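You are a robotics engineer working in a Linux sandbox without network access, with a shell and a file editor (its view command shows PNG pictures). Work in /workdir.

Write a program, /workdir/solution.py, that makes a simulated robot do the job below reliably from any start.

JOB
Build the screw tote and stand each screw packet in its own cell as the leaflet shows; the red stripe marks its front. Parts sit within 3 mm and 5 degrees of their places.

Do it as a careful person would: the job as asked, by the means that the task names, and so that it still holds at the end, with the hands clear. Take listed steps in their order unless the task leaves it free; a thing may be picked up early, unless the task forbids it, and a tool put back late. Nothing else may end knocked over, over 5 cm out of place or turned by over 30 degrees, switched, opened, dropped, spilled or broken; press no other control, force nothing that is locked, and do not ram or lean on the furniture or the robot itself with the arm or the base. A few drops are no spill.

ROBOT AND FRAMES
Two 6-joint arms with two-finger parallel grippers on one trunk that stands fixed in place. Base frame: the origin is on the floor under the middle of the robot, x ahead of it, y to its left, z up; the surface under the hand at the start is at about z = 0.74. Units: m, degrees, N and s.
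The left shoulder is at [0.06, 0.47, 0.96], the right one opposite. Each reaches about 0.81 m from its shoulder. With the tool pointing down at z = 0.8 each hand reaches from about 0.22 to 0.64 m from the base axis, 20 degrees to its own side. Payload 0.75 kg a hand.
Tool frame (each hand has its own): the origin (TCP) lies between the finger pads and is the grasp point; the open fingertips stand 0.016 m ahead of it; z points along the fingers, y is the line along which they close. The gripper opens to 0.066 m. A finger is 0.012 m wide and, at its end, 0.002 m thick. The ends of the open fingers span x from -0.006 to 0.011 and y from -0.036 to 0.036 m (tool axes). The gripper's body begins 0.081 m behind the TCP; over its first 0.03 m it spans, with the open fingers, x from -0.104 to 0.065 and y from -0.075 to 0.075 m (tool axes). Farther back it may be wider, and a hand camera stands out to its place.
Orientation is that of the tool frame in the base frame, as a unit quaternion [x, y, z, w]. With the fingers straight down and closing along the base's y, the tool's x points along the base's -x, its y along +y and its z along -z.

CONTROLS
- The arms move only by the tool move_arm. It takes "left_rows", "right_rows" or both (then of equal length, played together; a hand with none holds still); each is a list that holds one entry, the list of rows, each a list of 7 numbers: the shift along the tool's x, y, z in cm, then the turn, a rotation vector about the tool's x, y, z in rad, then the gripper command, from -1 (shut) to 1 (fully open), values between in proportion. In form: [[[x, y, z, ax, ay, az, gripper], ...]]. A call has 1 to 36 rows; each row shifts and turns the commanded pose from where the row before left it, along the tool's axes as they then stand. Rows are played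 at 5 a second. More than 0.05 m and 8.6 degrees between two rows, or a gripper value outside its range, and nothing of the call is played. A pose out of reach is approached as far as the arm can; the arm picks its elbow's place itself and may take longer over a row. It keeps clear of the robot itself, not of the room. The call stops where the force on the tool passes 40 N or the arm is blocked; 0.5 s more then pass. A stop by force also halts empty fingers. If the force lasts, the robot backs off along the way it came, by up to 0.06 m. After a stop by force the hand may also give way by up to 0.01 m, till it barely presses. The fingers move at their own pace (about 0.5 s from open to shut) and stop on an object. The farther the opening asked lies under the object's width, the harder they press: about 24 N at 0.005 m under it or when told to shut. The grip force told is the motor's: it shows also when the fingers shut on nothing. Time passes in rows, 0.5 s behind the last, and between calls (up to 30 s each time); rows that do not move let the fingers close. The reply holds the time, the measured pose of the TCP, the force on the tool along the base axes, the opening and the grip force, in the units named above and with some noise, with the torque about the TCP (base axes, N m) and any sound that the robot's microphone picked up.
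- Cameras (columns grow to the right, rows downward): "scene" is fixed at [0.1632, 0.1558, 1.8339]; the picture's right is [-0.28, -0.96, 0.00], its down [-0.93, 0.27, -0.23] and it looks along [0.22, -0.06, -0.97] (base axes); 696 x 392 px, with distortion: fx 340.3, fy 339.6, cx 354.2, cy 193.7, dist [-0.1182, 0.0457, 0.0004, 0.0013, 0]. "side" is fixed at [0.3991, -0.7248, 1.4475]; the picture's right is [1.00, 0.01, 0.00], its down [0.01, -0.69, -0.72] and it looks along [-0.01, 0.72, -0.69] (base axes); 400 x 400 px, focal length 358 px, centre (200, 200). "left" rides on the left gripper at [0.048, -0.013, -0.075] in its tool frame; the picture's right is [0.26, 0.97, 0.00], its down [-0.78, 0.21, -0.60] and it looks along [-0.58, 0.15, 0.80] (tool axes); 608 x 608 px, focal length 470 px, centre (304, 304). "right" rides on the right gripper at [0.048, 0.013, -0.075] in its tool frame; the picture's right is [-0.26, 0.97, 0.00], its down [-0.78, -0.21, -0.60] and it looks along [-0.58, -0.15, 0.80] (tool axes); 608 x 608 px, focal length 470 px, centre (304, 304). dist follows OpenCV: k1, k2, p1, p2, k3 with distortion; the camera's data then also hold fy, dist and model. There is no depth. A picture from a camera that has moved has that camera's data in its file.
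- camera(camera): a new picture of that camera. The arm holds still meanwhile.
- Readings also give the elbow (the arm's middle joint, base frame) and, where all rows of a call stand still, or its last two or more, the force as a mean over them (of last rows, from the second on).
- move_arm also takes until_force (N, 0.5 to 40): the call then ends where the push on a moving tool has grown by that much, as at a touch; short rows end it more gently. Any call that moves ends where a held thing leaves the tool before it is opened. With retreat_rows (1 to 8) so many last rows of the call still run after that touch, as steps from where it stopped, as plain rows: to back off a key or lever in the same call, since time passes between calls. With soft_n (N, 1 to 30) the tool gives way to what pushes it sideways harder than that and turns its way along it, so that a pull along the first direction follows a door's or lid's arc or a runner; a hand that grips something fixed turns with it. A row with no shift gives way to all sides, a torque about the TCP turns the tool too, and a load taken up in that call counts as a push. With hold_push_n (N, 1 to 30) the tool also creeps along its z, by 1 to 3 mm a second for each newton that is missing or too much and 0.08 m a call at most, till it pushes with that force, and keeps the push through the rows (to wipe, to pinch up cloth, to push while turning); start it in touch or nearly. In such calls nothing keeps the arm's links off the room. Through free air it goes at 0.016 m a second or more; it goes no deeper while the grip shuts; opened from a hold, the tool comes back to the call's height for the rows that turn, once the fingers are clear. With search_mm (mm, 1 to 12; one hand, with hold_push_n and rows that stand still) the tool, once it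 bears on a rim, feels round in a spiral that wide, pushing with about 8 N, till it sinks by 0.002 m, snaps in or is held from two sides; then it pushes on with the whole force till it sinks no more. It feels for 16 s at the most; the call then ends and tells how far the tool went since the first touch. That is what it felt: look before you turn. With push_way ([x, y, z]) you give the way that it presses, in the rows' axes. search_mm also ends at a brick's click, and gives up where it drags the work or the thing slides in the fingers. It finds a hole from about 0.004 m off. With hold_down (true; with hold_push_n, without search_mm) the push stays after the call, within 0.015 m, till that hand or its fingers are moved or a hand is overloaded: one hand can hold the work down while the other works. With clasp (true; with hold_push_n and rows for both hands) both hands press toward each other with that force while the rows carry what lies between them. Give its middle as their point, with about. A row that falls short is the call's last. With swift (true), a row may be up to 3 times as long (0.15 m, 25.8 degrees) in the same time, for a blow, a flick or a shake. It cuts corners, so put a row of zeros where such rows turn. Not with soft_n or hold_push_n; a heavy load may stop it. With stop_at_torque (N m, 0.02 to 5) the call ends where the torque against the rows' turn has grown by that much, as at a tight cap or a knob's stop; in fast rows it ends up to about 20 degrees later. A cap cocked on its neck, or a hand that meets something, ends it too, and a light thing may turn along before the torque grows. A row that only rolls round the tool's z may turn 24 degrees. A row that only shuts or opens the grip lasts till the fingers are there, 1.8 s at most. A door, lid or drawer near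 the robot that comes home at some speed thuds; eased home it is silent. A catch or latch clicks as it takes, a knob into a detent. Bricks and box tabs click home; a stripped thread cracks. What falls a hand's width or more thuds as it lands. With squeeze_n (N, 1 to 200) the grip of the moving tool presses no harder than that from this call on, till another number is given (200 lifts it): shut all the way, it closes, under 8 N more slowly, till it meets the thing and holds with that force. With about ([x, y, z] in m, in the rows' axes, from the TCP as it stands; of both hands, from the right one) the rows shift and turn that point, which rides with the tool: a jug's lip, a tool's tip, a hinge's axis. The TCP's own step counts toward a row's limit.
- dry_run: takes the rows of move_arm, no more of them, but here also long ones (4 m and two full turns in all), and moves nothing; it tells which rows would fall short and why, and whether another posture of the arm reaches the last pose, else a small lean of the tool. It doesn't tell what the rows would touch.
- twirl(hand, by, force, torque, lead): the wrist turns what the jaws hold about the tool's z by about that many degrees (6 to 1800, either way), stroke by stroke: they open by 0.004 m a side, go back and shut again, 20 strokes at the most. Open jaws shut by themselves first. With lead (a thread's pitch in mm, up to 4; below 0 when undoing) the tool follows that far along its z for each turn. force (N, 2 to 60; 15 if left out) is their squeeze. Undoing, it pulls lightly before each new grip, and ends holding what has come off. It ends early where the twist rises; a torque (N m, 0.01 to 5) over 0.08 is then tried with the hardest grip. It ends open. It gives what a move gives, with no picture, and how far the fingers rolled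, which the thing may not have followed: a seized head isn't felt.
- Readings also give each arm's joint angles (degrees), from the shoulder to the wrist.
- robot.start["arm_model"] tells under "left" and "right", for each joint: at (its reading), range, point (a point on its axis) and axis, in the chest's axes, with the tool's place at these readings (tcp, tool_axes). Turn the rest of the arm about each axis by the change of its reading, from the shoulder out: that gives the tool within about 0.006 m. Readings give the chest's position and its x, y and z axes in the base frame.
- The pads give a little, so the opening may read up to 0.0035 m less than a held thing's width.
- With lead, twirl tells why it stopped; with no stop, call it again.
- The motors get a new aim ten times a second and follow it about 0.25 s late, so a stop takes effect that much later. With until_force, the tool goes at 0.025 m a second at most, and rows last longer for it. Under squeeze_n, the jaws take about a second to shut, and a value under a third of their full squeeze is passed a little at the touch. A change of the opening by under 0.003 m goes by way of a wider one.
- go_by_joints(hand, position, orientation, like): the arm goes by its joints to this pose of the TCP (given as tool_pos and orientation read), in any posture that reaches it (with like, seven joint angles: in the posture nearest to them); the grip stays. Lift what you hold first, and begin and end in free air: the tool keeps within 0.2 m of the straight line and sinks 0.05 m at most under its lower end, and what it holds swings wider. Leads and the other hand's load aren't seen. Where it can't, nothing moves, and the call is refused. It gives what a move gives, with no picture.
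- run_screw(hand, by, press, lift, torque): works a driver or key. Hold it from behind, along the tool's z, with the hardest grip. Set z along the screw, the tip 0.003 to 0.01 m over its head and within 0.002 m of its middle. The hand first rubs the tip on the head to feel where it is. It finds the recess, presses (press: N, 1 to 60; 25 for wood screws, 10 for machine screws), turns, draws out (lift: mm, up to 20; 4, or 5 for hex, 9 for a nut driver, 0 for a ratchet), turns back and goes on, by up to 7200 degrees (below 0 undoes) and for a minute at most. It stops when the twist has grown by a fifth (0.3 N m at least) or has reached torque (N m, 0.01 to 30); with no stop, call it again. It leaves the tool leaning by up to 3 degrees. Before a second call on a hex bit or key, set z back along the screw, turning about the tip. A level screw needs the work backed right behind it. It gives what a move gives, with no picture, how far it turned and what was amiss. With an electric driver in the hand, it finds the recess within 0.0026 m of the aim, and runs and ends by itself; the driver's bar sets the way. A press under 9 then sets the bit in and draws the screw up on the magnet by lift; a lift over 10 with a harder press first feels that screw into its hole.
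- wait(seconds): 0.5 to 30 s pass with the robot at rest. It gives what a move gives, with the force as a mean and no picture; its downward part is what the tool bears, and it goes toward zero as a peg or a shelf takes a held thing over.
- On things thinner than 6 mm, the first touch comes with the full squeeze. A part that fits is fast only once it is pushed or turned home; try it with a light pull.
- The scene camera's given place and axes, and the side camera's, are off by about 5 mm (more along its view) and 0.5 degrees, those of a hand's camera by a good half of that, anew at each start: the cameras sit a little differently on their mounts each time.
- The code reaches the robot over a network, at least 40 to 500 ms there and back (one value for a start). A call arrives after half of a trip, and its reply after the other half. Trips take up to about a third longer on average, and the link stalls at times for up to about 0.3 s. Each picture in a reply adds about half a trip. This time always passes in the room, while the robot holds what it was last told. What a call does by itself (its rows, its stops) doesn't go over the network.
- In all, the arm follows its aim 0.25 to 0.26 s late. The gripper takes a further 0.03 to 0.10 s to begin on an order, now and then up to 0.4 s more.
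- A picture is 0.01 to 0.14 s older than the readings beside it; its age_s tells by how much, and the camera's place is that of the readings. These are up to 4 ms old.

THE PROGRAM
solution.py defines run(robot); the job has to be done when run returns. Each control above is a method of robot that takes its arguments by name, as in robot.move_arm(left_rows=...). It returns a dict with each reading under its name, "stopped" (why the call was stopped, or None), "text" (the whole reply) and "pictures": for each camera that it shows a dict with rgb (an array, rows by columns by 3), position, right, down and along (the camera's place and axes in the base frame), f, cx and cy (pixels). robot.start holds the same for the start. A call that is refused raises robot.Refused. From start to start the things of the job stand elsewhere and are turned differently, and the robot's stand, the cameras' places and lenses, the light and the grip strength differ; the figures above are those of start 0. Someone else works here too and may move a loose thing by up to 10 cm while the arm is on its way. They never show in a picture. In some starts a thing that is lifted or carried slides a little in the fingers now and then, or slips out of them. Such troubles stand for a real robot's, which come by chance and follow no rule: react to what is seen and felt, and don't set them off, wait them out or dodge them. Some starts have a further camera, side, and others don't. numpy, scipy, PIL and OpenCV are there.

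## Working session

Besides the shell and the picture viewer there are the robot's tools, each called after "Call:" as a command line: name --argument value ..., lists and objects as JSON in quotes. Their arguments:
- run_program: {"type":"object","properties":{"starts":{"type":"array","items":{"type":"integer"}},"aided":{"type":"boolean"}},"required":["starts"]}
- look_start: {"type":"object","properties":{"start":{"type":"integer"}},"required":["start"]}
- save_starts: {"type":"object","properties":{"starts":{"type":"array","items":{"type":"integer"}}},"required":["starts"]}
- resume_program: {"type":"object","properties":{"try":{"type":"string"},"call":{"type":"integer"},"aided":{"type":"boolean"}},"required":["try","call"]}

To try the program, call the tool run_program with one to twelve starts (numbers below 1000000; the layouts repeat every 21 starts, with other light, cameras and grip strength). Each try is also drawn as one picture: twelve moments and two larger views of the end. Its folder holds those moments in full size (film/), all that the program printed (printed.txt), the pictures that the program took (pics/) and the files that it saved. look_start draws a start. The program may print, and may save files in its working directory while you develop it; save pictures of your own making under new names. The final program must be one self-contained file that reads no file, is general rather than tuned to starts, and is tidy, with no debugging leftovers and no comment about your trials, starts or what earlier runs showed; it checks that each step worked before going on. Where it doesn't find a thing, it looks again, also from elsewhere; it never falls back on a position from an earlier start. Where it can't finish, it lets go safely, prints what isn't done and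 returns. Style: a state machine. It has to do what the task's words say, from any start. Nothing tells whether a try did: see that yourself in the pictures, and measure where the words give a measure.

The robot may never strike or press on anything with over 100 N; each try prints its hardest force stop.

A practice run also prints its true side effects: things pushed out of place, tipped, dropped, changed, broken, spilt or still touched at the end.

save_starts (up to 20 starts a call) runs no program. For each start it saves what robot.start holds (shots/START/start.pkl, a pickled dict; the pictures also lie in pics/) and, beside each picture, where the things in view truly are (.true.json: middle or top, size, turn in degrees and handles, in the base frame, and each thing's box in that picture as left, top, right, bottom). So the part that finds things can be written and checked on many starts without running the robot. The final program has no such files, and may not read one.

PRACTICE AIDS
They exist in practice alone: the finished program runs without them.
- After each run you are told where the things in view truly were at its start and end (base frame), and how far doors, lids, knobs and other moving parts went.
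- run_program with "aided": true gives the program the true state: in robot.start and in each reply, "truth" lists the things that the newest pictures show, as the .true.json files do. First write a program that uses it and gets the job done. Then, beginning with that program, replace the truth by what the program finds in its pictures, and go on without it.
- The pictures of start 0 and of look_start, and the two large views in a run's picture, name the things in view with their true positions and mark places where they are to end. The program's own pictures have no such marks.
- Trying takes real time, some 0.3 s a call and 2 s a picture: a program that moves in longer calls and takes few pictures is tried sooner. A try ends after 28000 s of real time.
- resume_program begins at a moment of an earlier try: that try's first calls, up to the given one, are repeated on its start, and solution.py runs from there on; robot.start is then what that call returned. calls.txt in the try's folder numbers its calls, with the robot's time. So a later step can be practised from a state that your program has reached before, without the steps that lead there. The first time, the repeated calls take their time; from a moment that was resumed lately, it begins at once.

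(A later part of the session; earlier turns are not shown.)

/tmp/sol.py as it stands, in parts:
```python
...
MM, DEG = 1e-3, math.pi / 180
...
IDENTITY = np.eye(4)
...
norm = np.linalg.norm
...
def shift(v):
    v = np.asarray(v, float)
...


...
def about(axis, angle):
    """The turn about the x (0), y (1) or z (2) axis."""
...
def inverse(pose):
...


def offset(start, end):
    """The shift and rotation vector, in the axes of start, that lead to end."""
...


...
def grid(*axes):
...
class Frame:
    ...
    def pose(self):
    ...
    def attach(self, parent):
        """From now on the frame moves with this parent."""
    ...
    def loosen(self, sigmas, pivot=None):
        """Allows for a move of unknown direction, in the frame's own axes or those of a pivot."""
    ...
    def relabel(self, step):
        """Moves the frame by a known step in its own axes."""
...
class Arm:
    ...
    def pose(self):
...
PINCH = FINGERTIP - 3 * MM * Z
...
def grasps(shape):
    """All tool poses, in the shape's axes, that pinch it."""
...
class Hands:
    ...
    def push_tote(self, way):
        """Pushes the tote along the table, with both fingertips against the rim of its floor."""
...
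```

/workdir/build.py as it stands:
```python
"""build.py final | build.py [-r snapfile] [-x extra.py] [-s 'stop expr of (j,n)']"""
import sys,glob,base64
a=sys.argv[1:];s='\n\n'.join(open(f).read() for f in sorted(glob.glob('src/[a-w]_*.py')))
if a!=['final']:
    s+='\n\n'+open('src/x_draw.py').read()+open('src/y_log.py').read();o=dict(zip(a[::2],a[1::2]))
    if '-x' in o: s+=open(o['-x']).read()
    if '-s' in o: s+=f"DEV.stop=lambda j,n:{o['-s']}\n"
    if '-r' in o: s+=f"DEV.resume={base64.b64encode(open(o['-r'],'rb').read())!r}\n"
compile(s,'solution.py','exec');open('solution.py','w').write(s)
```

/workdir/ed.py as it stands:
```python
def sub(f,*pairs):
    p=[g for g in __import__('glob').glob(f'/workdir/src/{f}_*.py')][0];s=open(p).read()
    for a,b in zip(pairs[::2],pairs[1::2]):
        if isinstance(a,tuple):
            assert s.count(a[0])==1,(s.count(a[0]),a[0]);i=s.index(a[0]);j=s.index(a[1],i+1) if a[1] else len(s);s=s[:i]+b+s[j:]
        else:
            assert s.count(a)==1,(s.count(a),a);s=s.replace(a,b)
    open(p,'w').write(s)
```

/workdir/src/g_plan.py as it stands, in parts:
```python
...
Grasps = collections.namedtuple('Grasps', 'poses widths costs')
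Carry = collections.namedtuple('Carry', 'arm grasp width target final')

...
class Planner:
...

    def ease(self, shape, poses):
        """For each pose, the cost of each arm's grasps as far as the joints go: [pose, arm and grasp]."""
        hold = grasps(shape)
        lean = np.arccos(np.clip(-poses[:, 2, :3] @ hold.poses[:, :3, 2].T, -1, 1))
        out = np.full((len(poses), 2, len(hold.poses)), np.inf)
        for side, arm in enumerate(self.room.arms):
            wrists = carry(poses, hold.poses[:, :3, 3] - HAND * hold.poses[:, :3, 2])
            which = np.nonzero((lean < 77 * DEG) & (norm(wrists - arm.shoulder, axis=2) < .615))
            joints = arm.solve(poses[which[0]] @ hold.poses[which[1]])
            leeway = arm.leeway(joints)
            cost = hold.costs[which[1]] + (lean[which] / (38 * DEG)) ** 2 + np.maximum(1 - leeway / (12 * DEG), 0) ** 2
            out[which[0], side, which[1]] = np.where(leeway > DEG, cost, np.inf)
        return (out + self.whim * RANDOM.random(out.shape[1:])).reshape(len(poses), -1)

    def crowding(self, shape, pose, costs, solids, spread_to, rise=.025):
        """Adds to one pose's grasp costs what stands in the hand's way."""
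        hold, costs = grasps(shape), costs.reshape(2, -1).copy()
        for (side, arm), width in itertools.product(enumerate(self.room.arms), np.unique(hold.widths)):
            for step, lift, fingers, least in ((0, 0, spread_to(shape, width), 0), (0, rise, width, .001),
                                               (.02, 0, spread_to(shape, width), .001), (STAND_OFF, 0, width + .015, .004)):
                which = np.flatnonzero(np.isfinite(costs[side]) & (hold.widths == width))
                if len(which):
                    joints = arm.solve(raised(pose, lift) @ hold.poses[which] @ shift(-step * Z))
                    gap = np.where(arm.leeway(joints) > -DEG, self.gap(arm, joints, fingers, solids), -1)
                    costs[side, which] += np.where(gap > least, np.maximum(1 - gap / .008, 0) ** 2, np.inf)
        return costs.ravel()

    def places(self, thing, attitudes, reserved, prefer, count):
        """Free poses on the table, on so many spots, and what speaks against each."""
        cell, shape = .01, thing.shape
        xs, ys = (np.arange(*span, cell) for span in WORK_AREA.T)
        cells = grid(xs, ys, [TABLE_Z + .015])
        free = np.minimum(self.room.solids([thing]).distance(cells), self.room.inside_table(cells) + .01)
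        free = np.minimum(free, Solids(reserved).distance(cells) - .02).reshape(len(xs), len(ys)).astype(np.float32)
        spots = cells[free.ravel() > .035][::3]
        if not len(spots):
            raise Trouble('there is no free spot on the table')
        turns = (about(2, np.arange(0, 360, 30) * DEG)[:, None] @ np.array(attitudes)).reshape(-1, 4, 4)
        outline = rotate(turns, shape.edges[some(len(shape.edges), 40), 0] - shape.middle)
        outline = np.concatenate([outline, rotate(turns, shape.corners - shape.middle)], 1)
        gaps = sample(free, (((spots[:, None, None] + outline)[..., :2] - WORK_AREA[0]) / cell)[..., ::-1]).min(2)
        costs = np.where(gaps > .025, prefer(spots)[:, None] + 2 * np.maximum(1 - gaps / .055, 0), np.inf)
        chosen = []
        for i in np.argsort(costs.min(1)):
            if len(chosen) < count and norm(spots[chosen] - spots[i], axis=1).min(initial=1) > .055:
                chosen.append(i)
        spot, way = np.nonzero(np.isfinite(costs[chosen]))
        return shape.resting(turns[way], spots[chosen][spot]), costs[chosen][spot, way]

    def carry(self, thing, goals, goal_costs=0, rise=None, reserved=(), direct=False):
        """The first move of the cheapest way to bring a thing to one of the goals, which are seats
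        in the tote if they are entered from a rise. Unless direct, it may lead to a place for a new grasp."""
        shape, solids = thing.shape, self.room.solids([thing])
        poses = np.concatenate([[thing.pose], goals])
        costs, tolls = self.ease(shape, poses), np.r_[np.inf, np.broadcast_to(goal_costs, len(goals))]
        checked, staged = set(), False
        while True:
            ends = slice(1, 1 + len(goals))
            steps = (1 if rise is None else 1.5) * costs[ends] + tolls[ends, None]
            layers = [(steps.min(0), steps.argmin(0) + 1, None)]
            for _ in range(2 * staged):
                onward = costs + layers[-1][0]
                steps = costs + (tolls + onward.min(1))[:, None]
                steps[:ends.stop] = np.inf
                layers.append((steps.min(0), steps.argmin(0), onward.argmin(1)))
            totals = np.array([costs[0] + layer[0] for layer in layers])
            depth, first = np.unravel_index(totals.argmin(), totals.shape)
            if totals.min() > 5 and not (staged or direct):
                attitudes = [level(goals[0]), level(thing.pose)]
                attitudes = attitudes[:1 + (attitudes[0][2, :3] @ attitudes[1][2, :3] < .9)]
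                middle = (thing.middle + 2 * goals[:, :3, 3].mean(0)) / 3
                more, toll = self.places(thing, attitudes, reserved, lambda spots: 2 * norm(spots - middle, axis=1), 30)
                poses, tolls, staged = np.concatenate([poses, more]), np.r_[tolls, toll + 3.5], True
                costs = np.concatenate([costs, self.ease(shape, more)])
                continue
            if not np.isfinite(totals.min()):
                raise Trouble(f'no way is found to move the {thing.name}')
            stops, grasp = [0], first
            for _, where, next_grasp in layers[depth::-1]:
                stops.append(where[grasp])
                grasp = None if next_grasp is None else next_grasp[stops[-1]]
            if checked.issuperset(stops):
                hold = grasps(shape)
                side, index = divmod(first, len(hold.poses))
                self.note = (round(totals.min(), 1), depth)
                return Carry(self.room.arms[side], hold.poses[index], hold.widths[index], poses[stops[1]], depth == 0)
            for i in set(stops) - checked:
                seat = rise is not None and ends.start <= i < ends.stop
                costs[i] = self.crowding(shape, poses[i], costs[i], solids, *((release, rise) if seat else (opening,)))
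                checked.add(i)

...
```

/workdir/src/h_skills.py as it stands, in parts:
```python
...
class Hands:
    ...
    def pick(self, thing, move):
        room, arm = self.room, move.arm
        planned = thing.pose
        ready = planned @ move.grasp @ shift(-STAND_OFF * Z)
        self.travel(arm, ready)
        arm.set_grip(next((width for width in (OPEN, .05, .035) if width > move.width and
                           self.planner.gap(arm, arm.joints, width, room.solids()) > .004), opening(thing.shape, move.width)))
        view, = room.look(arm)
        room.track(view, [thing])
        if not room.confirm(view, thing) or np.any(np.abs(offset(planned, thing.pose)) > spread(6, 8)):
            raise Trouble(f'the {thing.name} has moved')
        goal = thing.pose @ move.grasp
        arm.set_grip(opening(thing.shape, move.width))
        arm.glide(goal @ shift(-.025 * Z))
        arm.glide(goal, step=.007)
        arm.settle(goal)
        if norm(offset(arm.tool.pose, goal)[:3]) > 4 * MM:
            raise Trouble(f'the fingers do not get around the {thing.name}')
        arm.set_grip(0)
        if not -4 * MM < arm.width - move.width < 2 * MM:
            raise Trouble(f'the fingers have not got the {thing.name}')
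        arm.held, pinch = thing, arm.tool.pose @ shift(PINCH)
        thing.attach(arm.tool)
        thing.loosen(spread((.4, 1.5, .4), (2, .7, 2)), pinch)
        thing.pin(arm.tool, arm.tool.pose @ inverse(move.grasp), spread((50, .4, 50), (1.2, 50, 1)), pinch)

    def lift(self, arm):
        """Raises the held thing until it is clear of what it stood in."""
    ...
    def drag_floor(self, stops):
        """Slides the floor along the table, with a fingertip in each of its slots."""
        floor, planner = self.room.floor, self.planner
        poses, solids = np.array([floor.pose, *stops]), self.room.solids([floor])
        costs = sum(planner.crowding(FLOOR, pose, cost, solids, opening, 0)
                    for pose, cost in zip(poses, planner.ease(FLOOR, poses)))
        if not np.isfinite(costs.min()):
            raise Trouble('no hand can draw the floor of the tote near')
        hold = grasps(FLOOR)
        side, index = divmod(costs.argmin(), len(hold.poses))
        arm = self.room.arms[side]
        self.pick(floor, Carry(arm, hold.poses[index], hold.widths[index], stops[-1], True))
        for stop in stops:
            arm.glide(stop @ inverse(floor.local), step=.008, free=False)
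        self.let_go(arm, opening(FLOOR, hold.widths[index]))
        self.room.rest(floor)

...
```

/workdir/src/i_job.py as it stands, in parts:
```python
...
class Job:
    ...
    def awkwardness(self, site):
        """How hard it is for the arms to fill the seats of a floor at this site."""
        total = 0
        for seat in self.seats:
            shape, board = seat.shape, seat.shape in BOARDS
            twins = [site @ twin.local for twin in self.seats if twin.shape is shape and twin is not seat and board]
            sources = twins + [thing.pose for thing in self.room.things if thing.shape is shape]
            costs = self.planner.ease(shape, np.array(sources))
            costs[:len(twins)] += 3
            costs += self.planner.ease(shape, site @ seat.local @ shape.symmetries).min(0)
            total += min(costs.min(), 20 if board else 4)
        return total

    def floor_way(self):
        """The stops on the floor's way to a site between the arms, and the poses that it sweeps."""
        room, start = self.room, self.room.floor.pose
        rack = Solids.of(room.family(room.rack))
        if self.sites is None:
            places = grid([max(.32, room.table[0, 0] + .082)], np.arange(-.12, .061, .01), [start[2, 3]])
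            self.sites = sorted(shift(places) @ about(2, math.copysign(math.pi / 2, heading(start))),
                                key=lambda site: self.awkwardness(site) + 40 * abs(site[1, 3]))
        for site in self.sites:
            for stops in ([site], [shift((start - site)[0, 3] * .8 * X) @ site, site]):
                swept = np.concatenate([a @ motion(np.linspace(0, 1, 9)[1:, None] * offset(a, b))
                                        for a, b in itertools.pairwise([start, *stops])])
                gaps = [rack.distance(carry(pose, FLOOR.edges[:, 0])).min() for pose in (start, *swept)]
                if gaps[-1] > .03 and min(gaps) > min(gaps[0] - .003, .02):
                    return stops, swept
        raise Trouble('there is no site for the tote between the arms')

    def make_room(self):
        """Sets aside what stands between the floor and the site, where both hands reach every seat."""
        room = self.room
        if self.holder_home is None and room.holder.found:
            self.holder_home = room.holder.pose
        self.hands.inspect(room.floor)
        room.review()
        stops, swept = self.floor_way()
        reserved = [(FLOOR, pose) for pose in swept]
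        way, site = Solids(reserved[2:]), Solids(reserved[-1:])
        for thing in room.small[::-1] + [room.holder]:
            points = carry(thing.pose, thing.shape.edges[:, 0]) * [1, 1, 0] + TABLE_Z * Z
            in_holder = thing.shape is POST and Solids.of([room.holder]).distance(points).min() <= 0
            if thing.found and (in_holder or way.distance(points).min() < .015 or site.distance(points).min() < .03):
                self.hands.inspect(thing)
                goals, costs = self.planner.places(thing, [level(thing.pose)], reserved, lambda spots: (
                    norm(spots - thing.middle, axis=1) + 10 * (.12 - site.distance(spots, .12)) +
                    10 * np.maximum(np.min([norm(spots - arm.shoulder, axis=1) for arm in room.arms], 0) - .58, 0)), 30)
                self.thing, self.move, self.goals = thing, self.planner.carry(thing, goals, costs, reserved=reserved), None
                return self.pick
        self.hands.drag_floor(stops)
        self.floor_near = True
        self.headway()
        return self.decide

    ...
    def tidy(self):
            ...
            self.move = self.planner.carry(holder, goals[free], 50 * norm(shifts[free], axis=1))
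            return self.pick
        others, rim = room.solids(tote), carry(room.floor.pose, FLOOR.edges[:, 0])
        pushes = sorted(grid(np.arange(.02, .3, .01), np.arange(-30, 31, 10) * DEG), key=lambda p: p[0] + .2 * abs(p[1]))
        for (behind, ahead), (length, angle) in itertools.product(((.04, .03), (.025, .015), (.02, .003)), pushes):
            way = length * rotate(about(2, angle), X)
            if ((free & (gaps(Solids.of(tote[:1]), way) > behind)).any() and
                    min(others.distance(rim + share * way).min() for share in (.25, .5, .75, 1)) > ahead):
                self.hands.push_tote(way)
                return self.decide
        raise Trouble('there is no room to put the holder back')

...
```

View /workdir/v/a.png

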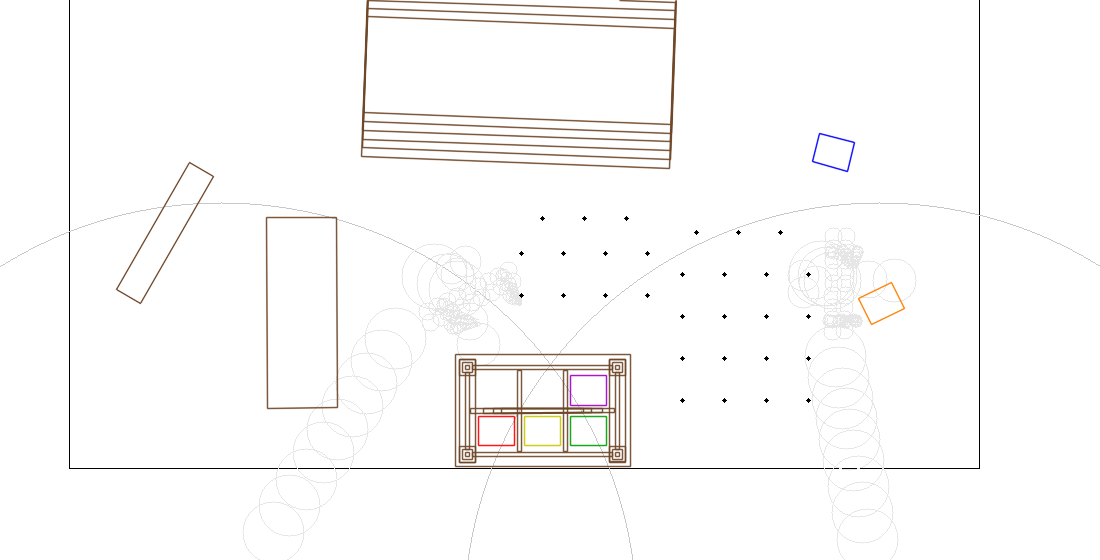

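```bash
cd /workdir && cat > t.py <<'E'
from ed import sub
sub('g',"Carry = collections.namedtuple('Carry', 'arm grasp width target final')",
"""Carry = collections.namedtuple('Carry', 'arm grasp width target final cant')
# Jaws that meet a thing a little askew reach farther.
CANTS = [(shift(PINCH) @ about(0, angle * DEG) @ shift(-PINCH), abs(angle) / 4) for angle in (0, -5, 5, -10, 10, -15, 15)]""",
"    def ease(self, shape, poses):","    def ease(self, shape, poses, cant=IDENTITY):",
"""        hold = grasps(shape)
        lean =""","""        hold = grasps(shape)._replace(poses=grasps(shape).poses @ cant)
        lean =""",
"def crowding(self, shape, pose, costs, solids, spread_to, rise=.025):","def crowding(self, shape, pose, costs, solids, spread_to, rise=.025, cant=IDENTITY):",
"@ hold.poses[which] @ shift(-step * Z))","@ hold.poses[which] @ cant @ shift(-step * Z))",
"    def places(self, thing,",'''    def takes(self, thing, solids):
        """The cost of each grasp of a thing where it stands, and the cant that goes with it."""
        costs = []
        for cant, toll in CANTS:
            ease, = self.ease(thing.shape, thing.pose[None], cant)
            costs.append(self.crowding(thing.shape, thing.pose, ease, solids, opening, cant=cant) + toll)
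            if costs[0].min() < .5:
                break
        return np.min(costs, 0), [CANTS[i][0] for i in np.argmin(costs, 0)]

    def places(self, thing,''',
"""        checked, staged = set(), False
""","""        costs[0], cants = self.takes(thing, solids)
        checked, staged = {0}, False
""",
("                middle = (thing.middle + 2","                poses, tolls, staged"),
"""                more, toll = self.places(thing, attitudes, reserved, lambda spots: (
                    2 * norm(spots - goals[:, :3, 3].mean(0), axis=1) + 2 * self.remoteness(spots)), 36)
""",
"poses[stops[1]], depth == 0)","poses[stops[1]], depth == 0,\n                             cants[first])",
"    def takes(self",'''    def remoteness(self, spots):
        """How far the spots lie beyond the reach of a hand that points down."""
        return np.maximum(np.min([norm(spots - arm.shoulder, axis=1) for arm in self.room.arms], 0) - .58, 0)

    def takes(self''')
sub('h',"ready = planned @ move.grasp @ shift","ready = planned @ move.grasp @ move.cant @ shift",
"goal = thing.pose @ move.grasp\n","goal = thing.pose @ move.grasp @ move.cant\n",
"""        thing.attach(arm.tool)
""","""        thing.attach(arm.tool)
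        thing.relabel(move.grasp @ move.cant @ inverse(move.grasp))
""",
"""(1.2, 50, 1)), pinch)
""","""(1.2, 50, 1)), pinch)
        thing.loosen(.5 * np.abs(offset(shift(PINCH), move.cant @ shift(PINCH))), pinch)
""",
"stops[-1], True))","stops[-1], True, IDENTITY))")
sub('i',"""                    10 * np.maximum(np.min([norm(spots - arm.shoulder, axis=1) for arm in room.arms], 0) - .58, 0)), 30)""",
"""                    10 * self.planner.remoteness(spots)), 30)""",
"""            total += min(costs.min(), 20 if board else 4)
""","""            total += min(costs.min(), 20 if board else 4)
            if shape.kind == 'packet':      # beside the handle, only a hand that points straight down has room
                span = min(norm((site @ seat.local)[:2, 3] - arm.shoulder[:2]) for arm in self.room.arms)
                total += 500 * max(span - .575, 0)
""",
"places = grid([max(.32, room.table[0, 0] + .082)], np.arange(-.12, .061, .01), [start[2, 3]])",
"places = grid([max(.32, room.table[0, 0] + .078)], np.arange(-.12, .121, .01), [start[2, 3]])",
"self.hands.push_tote(way)","self.hands.push_tote(way / math.ceil(length / .11))")
E
python3 t.py; export OMP_NUM_THREADS=1 OPENBLAS_NUM_THREADS=1; ls runs/022*/s*make_room.snap | xargs -P2 -n1 python3 t_dry.py
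```

```text
21 posR raiR raiL holL floL15 posR posR posR15 posL divL divL lonL lonL shoL shoL15 hanL raiR15 raiL15 purR greR redR30* redL yelR oraR bluR30* bluL push[80.  0.] push[80.  0.] holL | open 0 real~25min cpu31
22 posL raiR raiL yelR holL floL15 posR1/0 posR15 posL posL divL divL lonL lonL shoL shoL15 hanL raiR15 raiL15 bluR30* bluL greR redR45* redL purR yelR oraR30* oraR push[80.  0.] push[80.  0.] holL | open 0 real~26min cpu37
24 raiR raiL holL floL15 posL posL posL15 posL30 divL divL lonL lonL15 shoL shoL30 hanL raiR15 raiL15 redR30* redL45* redL yelR15 greR15* greR oraR30* oraL30* oraL purR45* purR bluR30* bluL45* bluL push[85.  0.] push[90.  0.] holL | open 0 real~28min cpu33
25 posL raiL raiR purR holL floL posR posL45 posR posL divL divL lonL lonL shoL shoL15 hanL raiR15 raiL15 purR redR30* redL oraR bluR30* bluL greR yelR15 push[75.  0.] push[80.  0.] holL | open 0 real~25min cpu32
26 raiL raiR holR floL15 posR posR posL45 posR30 divL divL lonL lonL shoL shoL15 hanL raiL15 raiR15 redR30* redL oraR greR15* greR purR yelR bluR30* bluL push[80.  0.] push[80.  0.] holR | open 0 real~23min cpu29
27 raiL raiR purR holL floL15 posL posR posR posL divL divL lonL lonL shoL shoL30 hanL raiR15 raiL15 redR30* redL greR oraR yelR bluR30* bluL purR push[80.  0.] push[80.  0.] holL | open 0 real~26min cpu32
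28 posL raiR raiL holR floR15 posR posL posR15 posR30* posL divL divL lonL lonL shoL shoR15 shoL hanL15 raiL15 raiR15 purR greR oraR redR bluR30* bluL yelR push[75.  0.] push[80.  0.] holR | open 0 real~24min cpu34
29 posL raiL raiR holL floL30 posL posR posR posL divL divL shoL lonL shoL30 lonL hanL raiR15 raiL15 greR yelR redR45* redL oraR30* oraL15 bluR45* bluL purR45* purR push[90.  0.] push[90.  0.] holL | open 0 real~23min cpu32
30 posL raiL holL floL30 posL posL posR30 posL15 divL divL lonL lonL shoL shoL30 hanL raiR15 raiL15 greR yelR redR45* redL purR30* purR oraR bluR45* bluL push[90.  0.] push[90.  0.] holL | open 0 real~23min cpu27
31 posR posL raiL raiR greR holL floL15 posL posR posL posR divL divL lonL lonL shoL shoL15 hanL raiL15 raiR15 purR redR45* redL bluR45* bluL oraR30* oraL15 yelR15 greR push[100.   0.] push[100.   0.] holL | open 0 real~25min cpu27
32 posL posL posL raiL purR oraR redR holL30 floL posL15 posL posL posL15 divL divL lonL lonL shoL shoL15 hanL raiL raiL15 yelL30 purR greR oraR15* oraL15 bluR45* bluL redR30* redL push[80.  0.] push[80.  0.] holL30 | open 0 real~25min cpu32
```

```bash
cd /workdir && df -h . | tail -1; du -sh runs runs/022_start21; python3 build.py
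```

```text
/dev/vda        252G  2.8G   79G   4% /
1.2G	runs
```

Call:
run_program --starts '[21,24,25,33,34,35,36,39]' --aided true

```text
start 21: the program ran to its end; ended at 985 s after 549 calls; force stops 0; side effects: tt block was pushed out of place; picture: runs/023_start21/film.png
truly, at the start (base frame, m): tote floor middle [0.514, 0.067, 0.749], turned -91.0 degrees; grooved corner post middle [0.297, 0.346, 0.778], turned -127.0 degrees; grooved corner post middle [0.374, -0.128, 0.778], turned -45.0 degrees; grooved corner post middle [0.506, -0.138, 0.778], turned -160.0 degrees; grooved corner post middle [0.446, -0.192, 0.778], turned -165.0 degrees; long side board middle [0.378, 0.306, 0.77], turned -62.0 degrees; short end board middle [0.449, 0.343, 0.77], turned -62.0 degrees; notched divider middle [0.519, 0.381, 0.774], turned -62.0 degrees; cap rail middle [0.264, 0.212, 0.748], turned -92.0 degrees; long side board middle [0.413, 0.324, 0.77], turned -62.0 degrees; short end board middle [0.484, 0.362, 0.77], turned -62.0 degrees; notched divider middle [0.555, 0.399, 0.774], turned -62.0 degrees; cap rail middle [0.28, -0.015, 0.748], turned -99.0 degrees; handle board middle [0.59, 0.418, 0.806], turned -62.0 degrees; red screw packet middle [0.603, -0.125, 0.773], turned -74.0 degrees; yellow screw packet middle [0.409, -0.382, 0.773], turned 177.0 degrees
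truly, at the end (base frame, m): tote floor middle [0.328, 0.016, 0.749], turned -88.0 degrees; grooved corner post middle [0.386, 0.126, 0.782], turned 2.0 degrees; grooved corner post middle [0.262, 0.121, 0.782], turned 92.0 degrees; grooved corner post middle [0.27, -0.093, 0.796], turned 173.0 degrees; grooved corner post middle [0.396, -0.088, 0.796], turned -79.0 degrees; long side board middle [0.267, 0.014, 0.78], turned 92.0 degrees; short end board middle [0.364, -0.134, 0.743], turned -1.0 degrees; notched divider middle [0.327, 0.049, 0.774], turned 2.0 degrees; cap rail middle [0.362, 0.486, 0.748], turned 180.0 degrees; long side board middle [0.39, 0.019, 0.78], turned -88.0 degrees; short end board middle [0.457, 0.246, 0.743], turned 30.0 degrees; notched divider middle [0.329, -0.017, 0.774], turned 2.0 degrees; cap rail middle [0.514, -0.361, 0.748], turned 121.0 degrees; handle board middle [0.594, 0.42, 0.806], turned -62.0 degrees; red screw packet middle [0.603, -0.125, 0.773], turned -74.0 degrees; yellow screw packet middle [0.409, -0.382, 0.773], turned 177.0 degrees
Setback: the left arm cannot follow a line there.
Setback: the short wall has moved.
Setback: the short wall has moved.
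Setback: the short wall is not where it was seen.
Setback: the left arm cannot follow a line there.
Setback: the left arm cannot follow a line there.
Setback: the left arm cannot follow a line there.
Setback: the left arm cannot follow a line there.
Setback: the left arm cannot follow a line there.
Setback: the left arm cannot follow a line there.
Setback: the left arm cannot follow a line there.
Setback: the left arm cannot follow a line there.
Setback: the left arm cannot follow a line there.
Setback: the left arm cannot follow a line there.
Setback: the left arm cannot follow a line there.
Setback: the left arm cannot follow a line there.
Setback: the left arm cannot follow a line there.
Setback: the left arm cannot follow a line there.
Setback: the left arm cannot follow a line there.
Setback: the left arm cannot follow a line there.
Setback: the left arm cannot follow a line there.
Setback: the left arm cannot follow a line there.
Not done, not in place: short wall, rail, short wall, rail, handle, red packet, green packet, blue packet, purple packet, orange packet, yellow packet, holder of the posts

start 24: the program ran to its end; ended at 1685 s after 834 calls; force stops 0; side effects: none; picture: runs/023_start24/film.png
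truly, at the start (base frame, m): tote floor middle [0.593, 0.099, 0.749], turned -90.0 degrees; grooved corner post middle [0.713, 0.279, 0.778], turned -13.0 degrees; grooved corner post middle [0.368, 0.326, 0.778], turned 57.0 degrees; grooved corner post middle [0.542, 0.285, 0.778], turned -36.0 degrees; grooved corner post middle [0.454, 0.26, 0.778], turned 174.0 degrees; long side board middle [0.42, 0.408, 0.77], turned -96.0 degrees; short end board middle [0.5, 0.399, 0.77], turned -96.0 degrees; notched divider middle [0.579, 0.391, 0.774], turned -96.0 degrees; cap rail middle [0.363, 0.187, 0.748], turned -70.0 degrees; long side board middle [0.46, 0.404, 0.77], turned -96.0 degrees; short end board middle [0.539, 0.395, 0.77], turned -96.0 degrees; notched divider middle [0.619, 0.386, 0.774], turned -96.0 degrees; cap rail middle [0.399, -0.042, 0.748], turned -88.0 degrees; handle board middle [0.659, 0.382, 0.806], turned -96.0 degrees; red screw packet middle [0.414, -0.186, 0.773], turned 173.0 degrees; yellow screw packet middle [0.502, -0.168, 0.773], turned 12.0 degrees
truly, at the end (base frame, m): tote floor middle [0.566, 0.024, 0.749], turned -94.0 degrees; grooved corner post middle [0.619, -0.087, 0.782], turned -94.0 degrees; grooved corner post middle [0.495, -0.078, 0.782], turned 176.0 degrees; grooved corner post middle [0.635, 0.126, 0.782], turned -4.0 degrees; grooved corner post middle [0.512, 0.136, 0.782], turned 86.0 degrees; long side board middle [0.626, 0.019, 0.78], turned 86.0 degrees; short end board middle [0.573, 0.131, 0.78], turned -4.0 degrees; notched divider middle [0.568, 0.057, 0.774], turned -4.0 degrees; cap rail middle [0.574, 0.132, 0.811], turned 176.0 degrees; long side board middle [0.503, 0.028, 0.78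], turned -94.0 degrees; short end board middle [0.556, -0.082, 0.78], turned 175.0 degrees; notched divider middle [0.562, -0.009, 0.774], turned 176.0 degrees; cap rail middle [0.558, -0.082, 0.811], turned 176.0 degrees; handle board middle [0.565, 0.024, 0.816], turned -95.0 degrees; red screw packet middle [0.54, 0.097, 0.791], turned 84.0 degrees; yellow screw packet middle [0.532, 0.027, 0.791], turned -94.0 degrees
Setback: the short wall has moved.
Setback: the handle has moved.
Setback: the fingers do not get around the handle.
Setback: the fingers do not get around the rail.
Setback: the fingers do not get around the rail.
Setback: no way is found to seat the purple packet.
Setback: no way is found to seat the purple packet.
Setback: no way is found to seat the purple packet.
Setback: no way is found to seat the purple packet.
Setback: no way is found to seat the purple packet.
Setback: no way is found to seat the purple packet.
Setback: no way is found to seat the purple packet.
Setback: no way is found to seat the purple packet.
Setback: no way is found to seat the purple packet.
Setback: no way is found to seat the purple packet.
Setback: no way is found to seat the purple packet.
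Setback: the fingers do not get around the holder.
Not done, not in place: green packet, blue packet, purple packet, orange packet

start 25: the program ran to its end; ended at 1777 s after 1021 calls; force stops 5, the hardest at 59 N; side effects: none; picture: runs/023_start25/film.png
truly, at the start (base frame, m): tote floor middle [0.473, 0.08, 0.749], turned -89.0 degrees; grooved corner post middle [0.35, 0.133, 0.784], turned -90.0 degrees; grooved corner post middle [0.625, 0.038, 0.778], turned -101.0 degrees; grooved corner post middle [0.389, -0.283, 0.778], turned -3.0 degrees; grooved corner post middle [0.512, -0.101, 0.778], turned -180.0 degrees; long side board middle [0.349, 0.327, 0.77], turned -96.0 degrees; short end board middle [0.429, 0.319, 0.77], turned -96.0 degrees; notched divider middle [0.509, 0.31, 0.774], turned -96.0 degrees; cap rail middle [0.297, 0.209, 0.748], turned -87.0 degrees; long side board middle [0.389, 0.323, 0.77], turned -96.0 degrees; short end board middle [0.469, 0.314, 0.77], turned -96.0 degrees; notched divider middle [0.548, 0.306, 0.774], turned -96.0 degrees; cap rail middle [0.275, -0.003, 0.748], turned 83.0 degrees; handle board middle [0.588, 0.301, 0.806], turned -96.0 degrees; red screw packet middle [0.591, -0.147, 0.773], turned 141.0 degrees; yellow screw packet middle [0.692, -0.305, 0.773], turned -178.0 degrees
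truly, at the end (base frame, m): tote floor middle [0.472, 0.014, 0.749], turned -92.0 degrees; grooved corner post middle [0.538, 0.119, 0.783], turned -2.0 degrees; grooved corner post middle [0.414, 0.124, 0.783], turned 88.0 degrees; grooved corner post middle [0.529, -0.096, 0.782], turned -92.0 degrees; grooved corner post middle [0.406, -0.091, 0.782], turned 178.0 degrees; long side board middle [0.533, 0.01, 0.78], turned -92.0 degrees; short end board middle [0.475, 0.121, 0.78], turned -2.0 degrees; notched divider middle [0.473, 0.047, 0.774], turned -2.0 degrees; cap rail middle [0.477, 0.123, 0.811], turned 178.0 degrees; long side board middle [0.409, 0.015, 0.78], turned 88.0 degrees; short end board middle [0.467, -0.094, 0.78], turned 177.0 degrees; notched divider middle [0.47, -0.02, 0.774], turned -2.0 degrees; cap rail middle [0.467, -0.093, 0.811], turned 178.0 degrees; handle board middle [0.471, 0.013, 0.816], turned -92.0 degrees; red screw packet middle [0.445, 0.087, 0.791], turned -92.0 degrees; yellow screw packet middle [0.441, 0.016, 0.791], turned 88.0 degrees
Setback: the left arm stopped: stopped in row 5 (left hand): the force on the tool passed its limit at 40 N (the readings are from after the stop); the commanded pose is now the measured one.
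Setback: the right arm stopped: stopped in row 6 (right hand): the force on the tool passed its limit at 58 N (the readings are from after the stop); the commanded pose is now the measured one.
Setback: the right arm stopped: stopped in row 7 (right hand): the force on the tool passed its limit at 51 N (the readings are from after the stop); the commanded pose is now the measured one.
Setback: the right arm stopped: stopped in row 6 (right hand): the force on the tool passed its limit at 53 N (the readings are from after the stop); the commanded pose is now the measured one.
Setback: the right arm stopped: stopped in row 6 (right hand): the force on the tool passed its limit at 59 N (the readings are from after the stop); the commanded pose is now the measured one.
Setback: the right arm stopped: stopped in row 4 (right hand): the held thing left the tool; the commanded pose is now the measured one.
The tote is built and filled.

start 33: the program ran to its end; ended at 271 s after 111 calls; force stops 0; side effects: none; picture: runs/023_start33/film.png
truly, at the start (base frame, m): tote floor middle [0.44, 0.013, 0.749], turned -92.0 degrees; grooved corner post middle [0.37, 0.188, 0.778], turned 155.0 degrees; grooved corner post middle [0.315, -0.155, 0.778], turned 54.0 degrees; grooved corner post middle [0.561, -0.06, 0.778], turned -36.0 degrees; grooved corner post middle [0.478, -0.268, 0.778], turned 11.0 degrees; long side board middle [0.316, 0.32, 0.77], turned -87.0 degrees; short end board middle [0.396, 0.323, 0.77], turned -87.0 degrees; notched divider middle [0.476, 0.327, 0.774], turned -87.0 degrees; cap rail middle [0.238, 0.223, 0.748], turned -93.0 degrees; long side board middle [0.356, 0.322, 0.77], turned -87.0 degrees; short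 end board middle [0.436, 0.325, 0.77], turned -87.0 degrees; notched divider middle [0.516, 0.329, 0.774], turned -87.0 degrees; cap rail middle [0.217, -0.145, 0.748], turned -89.0 degrees; handle board middle [0.556, 0.331, 0.806], turned -87.0 degrees; red screw packet middle [0.307, -0.448, 0.773], turned -154.0 degrees; yellow screw packet middle [0.414, -0.401, 0.773], turned -83.0 degrees
truly, at the end (base frame, m): tote floor middle [0.44, 0.013, 0.749], turned -92.0 degrees; grooved corner post middle [0.42, 0.448, 0.778], turned 180.0 degrees; grooved corner post middle [0.315, -0.155, 0.778], turned 54.0 degrees; grooved corner post middle [0.561, -0.06, 0.778], turned -36.0 degrees; grooved corner post middle [0.478, -0.268, 0.778], turned 11.0 degrees; long side board middle [0.316, 0.32, 0.77], turned -87.0 degrees; short end board middle [0.396, 0.323, 0.77], turned -87.0 degrees; notched divider middle [0.476, 0.327, 0.774], turned -87.0 degrees; cap rail middle [0.238, 0.223, 0.748], turned -93.0 degrees; long side board middle [0.356, 0.322, 0.77], turned -87.0 degrees; short end board middle [0.436, 0.325, 0.77], turned -87.0 degrees; notched divider middle [0.516, 0.329, 0.774], turned -87.0 degrees; cap rail middle [0.217, -0.145, 0.748], turned -89.0 degrees; handle board middle [0.556, 0.331, 0.806], turned -87.0 degrees; red screw packet middle [0.307, -0.448, 0.773], turned -154.0 degrees; yellow screw packet middle [0.414, -0.401, 0.773], turned -83.0 degrees
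Setback: the right arm stopped: out of reach.
Setback: the right arm stopped: out of reach.
Setback: the right arm stopped: out of reach.
Setback: the right arm stopped: out of reach.
Setback: the right arm stopped: out of reach.
Setback: the right arm stopped: out of reach.
Setback: the right arm stopped: out of reach.
Setback: the right arm stopped: out of reach.
Setback: the right arm stopped: out of reach.
Setback: the right arm stopped: out of reach.
Setback: the right arm stopped: out of reach.
Not done, not in place: post, post, post, post, divider, short wall, long wall, rail, divider, short wall, long wall, rail, handle, red packet, green packet, blue packet, purple packet, orange packet, yellow packet

start 34: the program ran to its end; ended at 1887 s after 843 calls; force stops 0; side effects: none; picture: runs/023_start34/film.png
truly, at the start (base frame, m): tote floor middle [0.533, 0.004, 0.749], turned -94.0 degrees; grooved corner post middle [0.669, -0.098, 0.778], turned 45.0 degrees; grooved corner post middle [0.383, 0.192, 0.778], turned 41.0 degrees; grooved corner post middle [0.353, 0.092, 0.778], turned 47.0 degrees; grooved corner post middle [0.582, -0.205, 0.778], turned 173.0 degrees; long side board middle [0.394, 0.354, 0.77], turned -106.0 degrees; short end board middle [0.471, 0.331, 0.77], turned -106.0 degrees; notched divider middle [0.548, 0.309, 0.774], turned -106.0 degrees; cap rail middle [0.314, 0.39, 0.748], turned 74.0 degrees; long side board middle [0.433, 0.342, 0.77], turned -106.0 degrees; short end board middle [0.51, 0.32, 0.77], turned -106.0 degrees; notched divider middle [0.586, 0.298, 0.774], turned -106.0 degrees; cap rail middle [0.471, -0.364, 0.748], turned 176.0 degrees; handle board middle [0.625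, 0.286, 0.806], turned -106.0 degrees; red screw packet middle [0.332, -0.122, 0.773], turned 126.0 degrees; yellow screw packet middle [0.587, -0.295, 0.773], turned 23.0 degrees
truly, at the end (base frame, m): tote floor middle [0.526, 0.013, 0.749], turned -92.0 degrees; grooved corner post middle [0.467, 0.122, 0.782], turned 88.0 degrees; grooved corner post middle [0.584, -0.096, 0.782], turned -92.0 degrees; grooved corner post middle [0.591, 0.118, 0.782], turned -2.0 degrees; grooved corner post middle [0.46, -0.092, 0.782], turned 178.0 degrees; long side board middle [0.587, 0.011, 0.78], turned -92.0 degrees; short end board middle [0.529, 0.12, 0.78], turned -1.0 degrees; notched divider middle [0.527, 0.046, 0.774], turned -2.0 degrees; cap rail middle [0.529, 0.121, 0.811], turned 179.0 degrees; long side board middle [0.463, 0.015, 0.78], turned 88.0 degrees; short end board middle [0.522, -0.094, 0.78], turned 178.0 degrees; notched divider middle [0.524, -0.02, 0.774], turned -2.0 degrees; cap rail middle [0.522, -0.094, 0.811], turned -2.0 degrees; handle board middle [0.525, 0.013, 0.816], turned -92.0 degrees; red screw packet middle [0.497, 0.078, 0.791], turned 88.0 degrees; yellow screw packet middle [0.495, 0.012, 0.791], turned -92.0 degrees
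Setback: the fingers do not get around the post.
Setback: the fingers do not get around the short wall.
Setback: the fingers do not get around the green packet.
The tote is built and filled.

start 35: the program ran to its end; ended at 1338 s after 712 calls; force stops 0; side effects: none; picture: runs/023_start35/film.png
truly, at the start (base frame, m): tote floor middle [0.478, -0.007, 0.749], turned -91.0 degrees; grooved corner post middle [0.347, 0.122, 0.784], turned -94.0 degrees; grooved corner post middle [0.552, 0.172, 0.778], turned -105.0 degrees; grooved corner post middle [0.267, 0.103, 0.778], turned 4.0 degrees; grooved corner post middle [0.592, -0.183, 0.778], turned -69.0 degrees; long side board middle [0.347, 0.294, 0.77], turned -79.0 degrees; short end board middle [0.426, 0.308, 0.77], turned -79.0 degrees; notched divider middle [0.504, 0.323, 0.774], turned -79.0 degrees; cap rail middle [0.228, 0.084, 0.748], turned -89.0 degrees; long side board middle [0.386, 0.301, 0.77], turned -79.0 degrees; short end board middle [0.465, 0.316, 0.77], turned -79.0 degrees; notched divider middle [0.543, 0.33, 0.774], turned -79.0 degrees; cap rail middle [0.23, -0.094, 0.748], turned 99.0 degrees; handle board middle [0.583, 0.338, 0.806], turned -79.0 degrees; red screw packet middle [0.297, -0.38, 0.773], turned -172.0 degrees; yellow screw packet middle [0.48, -0.475, 0.773], turned 141.0 degrees
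truly, at the end (base frame, m): tote floor middle [0.468, 0.01, 0.749], turned -91.0 degrees; grooved corner post middle [0.408, 0.118, 0.782], turned 89.0 degrees; grooved corner post middle [0.532, 0.116, 0.782], turned -1.0 degrees; grooved corner post middle [0.404, -0.096, 0.782], turned 179.0 degrees; grooved corner post middle [0.528, -0.098, 0.782], turned -91.0 degrees; long side board middle [0.405, 0.011, 0.78], turned -91.0 degrees; short end board middle [0.469, 0.117, 0.78], turned -1.0 degrees; notched divider middle [0.468, 0.043, 0.774], turned -1.0 degrees; cap rail middle [0.47, 0.118, 0.811], turned 0.0 degrees; long side board middle [0.529, 0.008, 0.78], turned -91.0 degrees; short end board middle [0.465, -0.097, 0.78], turned -1.0 degrees; notched divider middle [0.467, -0.023, 0.774], turned -1.0 degrees; cap rail middle [0.466, -0.098, 0.811], turned -1.0 degrees; handle board middle [0.467, 0.01, 0.816], turned -91.0 degrees; red screw packet middle [0.288, -0.475, 0.773], turned -179.0 degrees; yellow screw packet middle [0.48, -0.475, 0.773], turned 141.0 degrees
Setback: the red packet is not where it was seen.
Setback: no way is found to seat the green packet.
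Setback: no way is found to seat the green packet.
Setback: no way is found to seat the green packet.
Setback: no way is found to seat the green packet.
Setback: no way is found to seat the green packet.
Setback: no way is found to seat the green packet.
Setback: no way is found to seat the green packet.
Setback: no way is found to seat the green packet.
Setback: no way is found to seat the green packet.
Setback: no way is found to seat the green packet.
Setback: no way is found to seat the green packet.
Not done, not in place: red packet, green packet, yellow packet

start 36: the program ran to its end; ended at 1491 s after 706 calls; force stops 0; side effects: none; picture: runs/023_start36/film.png
truly, at the start (base frame, m): tote floor middle [0.552, 0.105, 0.749], turned 89.0 degrees; grooved corner post middle [0.344, 0.022, 0.778], turned -71.0 degrees; grooved corner post middle [0.52, 0.285, 0.778], turned 63.0 degrees; grooved corner post middle [0.486, -0.151, 0.778], turned 11.0 degrees; grooved corner post middle [0.358, -0.096, 0.778], turned 6.0 degrees; long side board middle [0.398, 0.426, 0.77], turned -102.0 degrees; short end board middle [0.476, 0.409, 0.77], turned -102.0 degrees; notched divider middle [0.554, 0.392, 0.774], turned -102.0 degrees; cap rail middle [0.323, 0.137, 0.748], turned 94.0 degrees; long side board middle [0.437, 0.418, 0.77], turned -102.0 degrees; short end board middle [0.515, 0.401, 0.77], turned -102.0 degrees; notched divider middle [0.593, 0.384, 0.774], turned -102.0 degrees; cap rail middle [0.54, -0.241, 0.748], turned -79.0 degrees; handle board middle [0.632, 0.375, 0.806], turned -102.0 degrees; red screw packet middle [0.45, -0.227, 0.773], turned 179.0 degrees; yellow screw packet middle [0.681,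 -0.382, 0.773], turned 61.0 degrees
truly, at the end (base frame, m): tote floor middle [0.53, 0.054, 0.749], turned 89.0 degrees; grooved corner post middle [0.47, 0.161, 0.782], turned 89.0 degrees; grooved corner post middle [0.594, 0.159, 0.782], turned -1.0 degrees; grooved corner post middle [0.59, -0.055, 0.782], turned -91.0 degrees; grooved corner post middle [0.466, -0.052, 0.782], turned 179.0 degrees; long side board middle [0.592, 0.051, 0.78], turned -91.0 degrees; short end board middle [0.532, 0.16, 0.78], turned 179.0 degrees; notched divider middle [0.53, 0.086, 0.774], turned 179.0 degrees; cap rail middle [0.532, 0.16, 0.811], turned -1.0 degrees; long side board middle [0.468, 0.054, 0.78], turned 89.0 degrees; short end board middle [0.527, -0.054, 0.78], turned -2.0 degrees; notched divider middle [0.529, 0.02, 0.774], turned -1.0 degrees; cap rail middle [0.528, -0.053, 0.811], turned -1.0 degrees; handle board middle [0.529, 0.053, 0.816], turned 89.0 degrees; red screw packet middle [0.45, -0.227, 0.773], turned 179.0 degrees; yellow screw packet middle [0.681, -0.382, 0.773], turned 61.0 degrees
Setback: the fingers do not get around the post.
Setback: the green packet has moved.
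Setback: the fingers do not get around the floor.
Setback: the fingers do not get around the post.
Setback: the fingers do not get around the handle.
Setback: no way is found to seat the red packet.
Setback: no way is found to seat the red packet.
Setback: no way is found to seat the red packet.
Setback: no way is found to seat the red packet.
Setback: no way is found to seat the red packet.
Setback: no way is found to seat the red packet.
Setback: no way is found to seat the red packet.
Setback: no way is found to seat the red packet.
Setback: no way is found to seat the red packet.
Setback: no way is found to seat the red packet.
Setback: no way is found to seat the red packet.
Not done, not in place: red packet, green packet, blue packet, purple packet, orange packet, yellow packet

start 39: the program ran to its end; ended at 783 s after 472 calls; force stops 0; side effects: tt block was pushed out of place; tt side1 is still touched; picture: runs/023_start39/film.png
truly, at the start (base frame, m): tote floor middle [0.583, 0.104, 0.749], turned -92.0 degrees; grooved corner post middle [0.315, 0.345, 0.778], turned 115.0 degrees; grooved corner post middle [0.323, -0.191, 0.778], turned -139.0 degrees; grooved corner post middle [0.468, -0.076, 0.778], turned -171.0 degrees; grooved corner post middle [0.454, 0.029, 0.778], turned -45.0 degrees; long side board middle [0.408, 0.386, 0.77], turned -82.0 degrees; short end board middle [0.487, 0.396, 0.77], turned -82.0 degrees; notched divider middle [0.567, 0.407, 0.774], turned -82.0 degrees; cap rail middle [0.321, 0.168, 0.748], turned -117.0 degrees; long side board middle [0.448, 0.391, 0.77], turned -82.0 degrees; short end board middle [0.527, 0.402, 0.77], turned -82.0 degrees; notched divider middle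 [0.606, 0.412, 0.774], turned -82.0 degrees; cap rail middle [0.464, 0.19, 0.748], turned -89.0 degrees; handle board middle [0.646, 0.418, 0.806], turned -82.0 degrees; red screw packet middle [0.373, -0.31, 0.773], turned 107.0 degrees; yellow screw packet middle [0.384, -0.21, 0.773], turned -116.0 degrees
truly, at the end (base frame, m): tote floor middle [0.353, 0.058, 0.749], turned -86.0 degrees; grooved corner post middle [0.284, 0.161, 0.782], turned 94.0 degrees; grooved corner post middle [0.298, -0.054, 0.782], turned -175.0 degrees; grooved corner post middle [0.422, -0.045, 0.782], turned -86.0 degrees; grooved corner post middle [0.408, 0.168, 0.782], turned 3.0 degrees; long side board middle [0.291, 0.054, 0.78], turned -86.0 degrees; short end board middle [0.512, 0.399, 0.77], turned -83.0 degrees; notched divider middle [0.352, 0.091, 0.774], turned 4.0 degrees; cap rail middle [0.409, 0.584, 0.748], turned 30.0 degrees; long side board middle [0.387, 0.063, 0.84], turned -87.0 degrees; short end board middle [0.551, 0.404, 0.77], turned -83.0 degrees; notched divider middle [0.356, 0.025, 0.774], turned 4.0 degrees; cap rail middle [0.569, 0.632, 0.748], turned 120.0 degrees; handle board middle [0.67, 0.419, 0.806], turned -83.0 degrees; red screw packet middle [0.373, -0.31, 0.773], turned 107.0 degrees; yellow screw packet middle [0.384, -0.21, 0.773], turned -116.0 degrees
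Setback: the purple packet has moved.
Setback: the fingers do not get around the floor.
Setback: the fingers do not get around the divider.
Setback: the long wall has moved.
Setback: the left arm stopped: out of reach.
Setback: the left arm stopped: out of reach.
Setback: the left arm stopped: out of reach.
Setback: the left arm stopped: out of reach.
Setback: the left arm stopped: out of reach.
Setback: the left arm stopped: out of reach.
Setback: the left arm stopped: out of reach.
Setback: the left arm stopped: out of reach.
Setback: the left arm stopped: out of reach.
Setback: the left arm stopped: out of reach.
Setback: the left arm stopped: out of reach.
Setback: the left arm stopped: out of reach.
Setback: the left arm stopped: out of reach.
Setback: the left arm stopped: out of reach.
Setback: the left arm stopped: out of reach.
Setback: the left arm stopped: out of reach.
Setback: the left arm stopped: out of reach.
Setback: the left arm stopped: out of reach.
Setback: the left arm stopped: out of reach.
Setback: the left arm stopped: out of reach.
Setback: the left arm stopped: out of reach.
Not done, not in place: short wall, rail, short wall, long wall, rail, handle, red packet, green packet, blue packet, purple packet, orange packet, yellow packet, holder of the posts
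```

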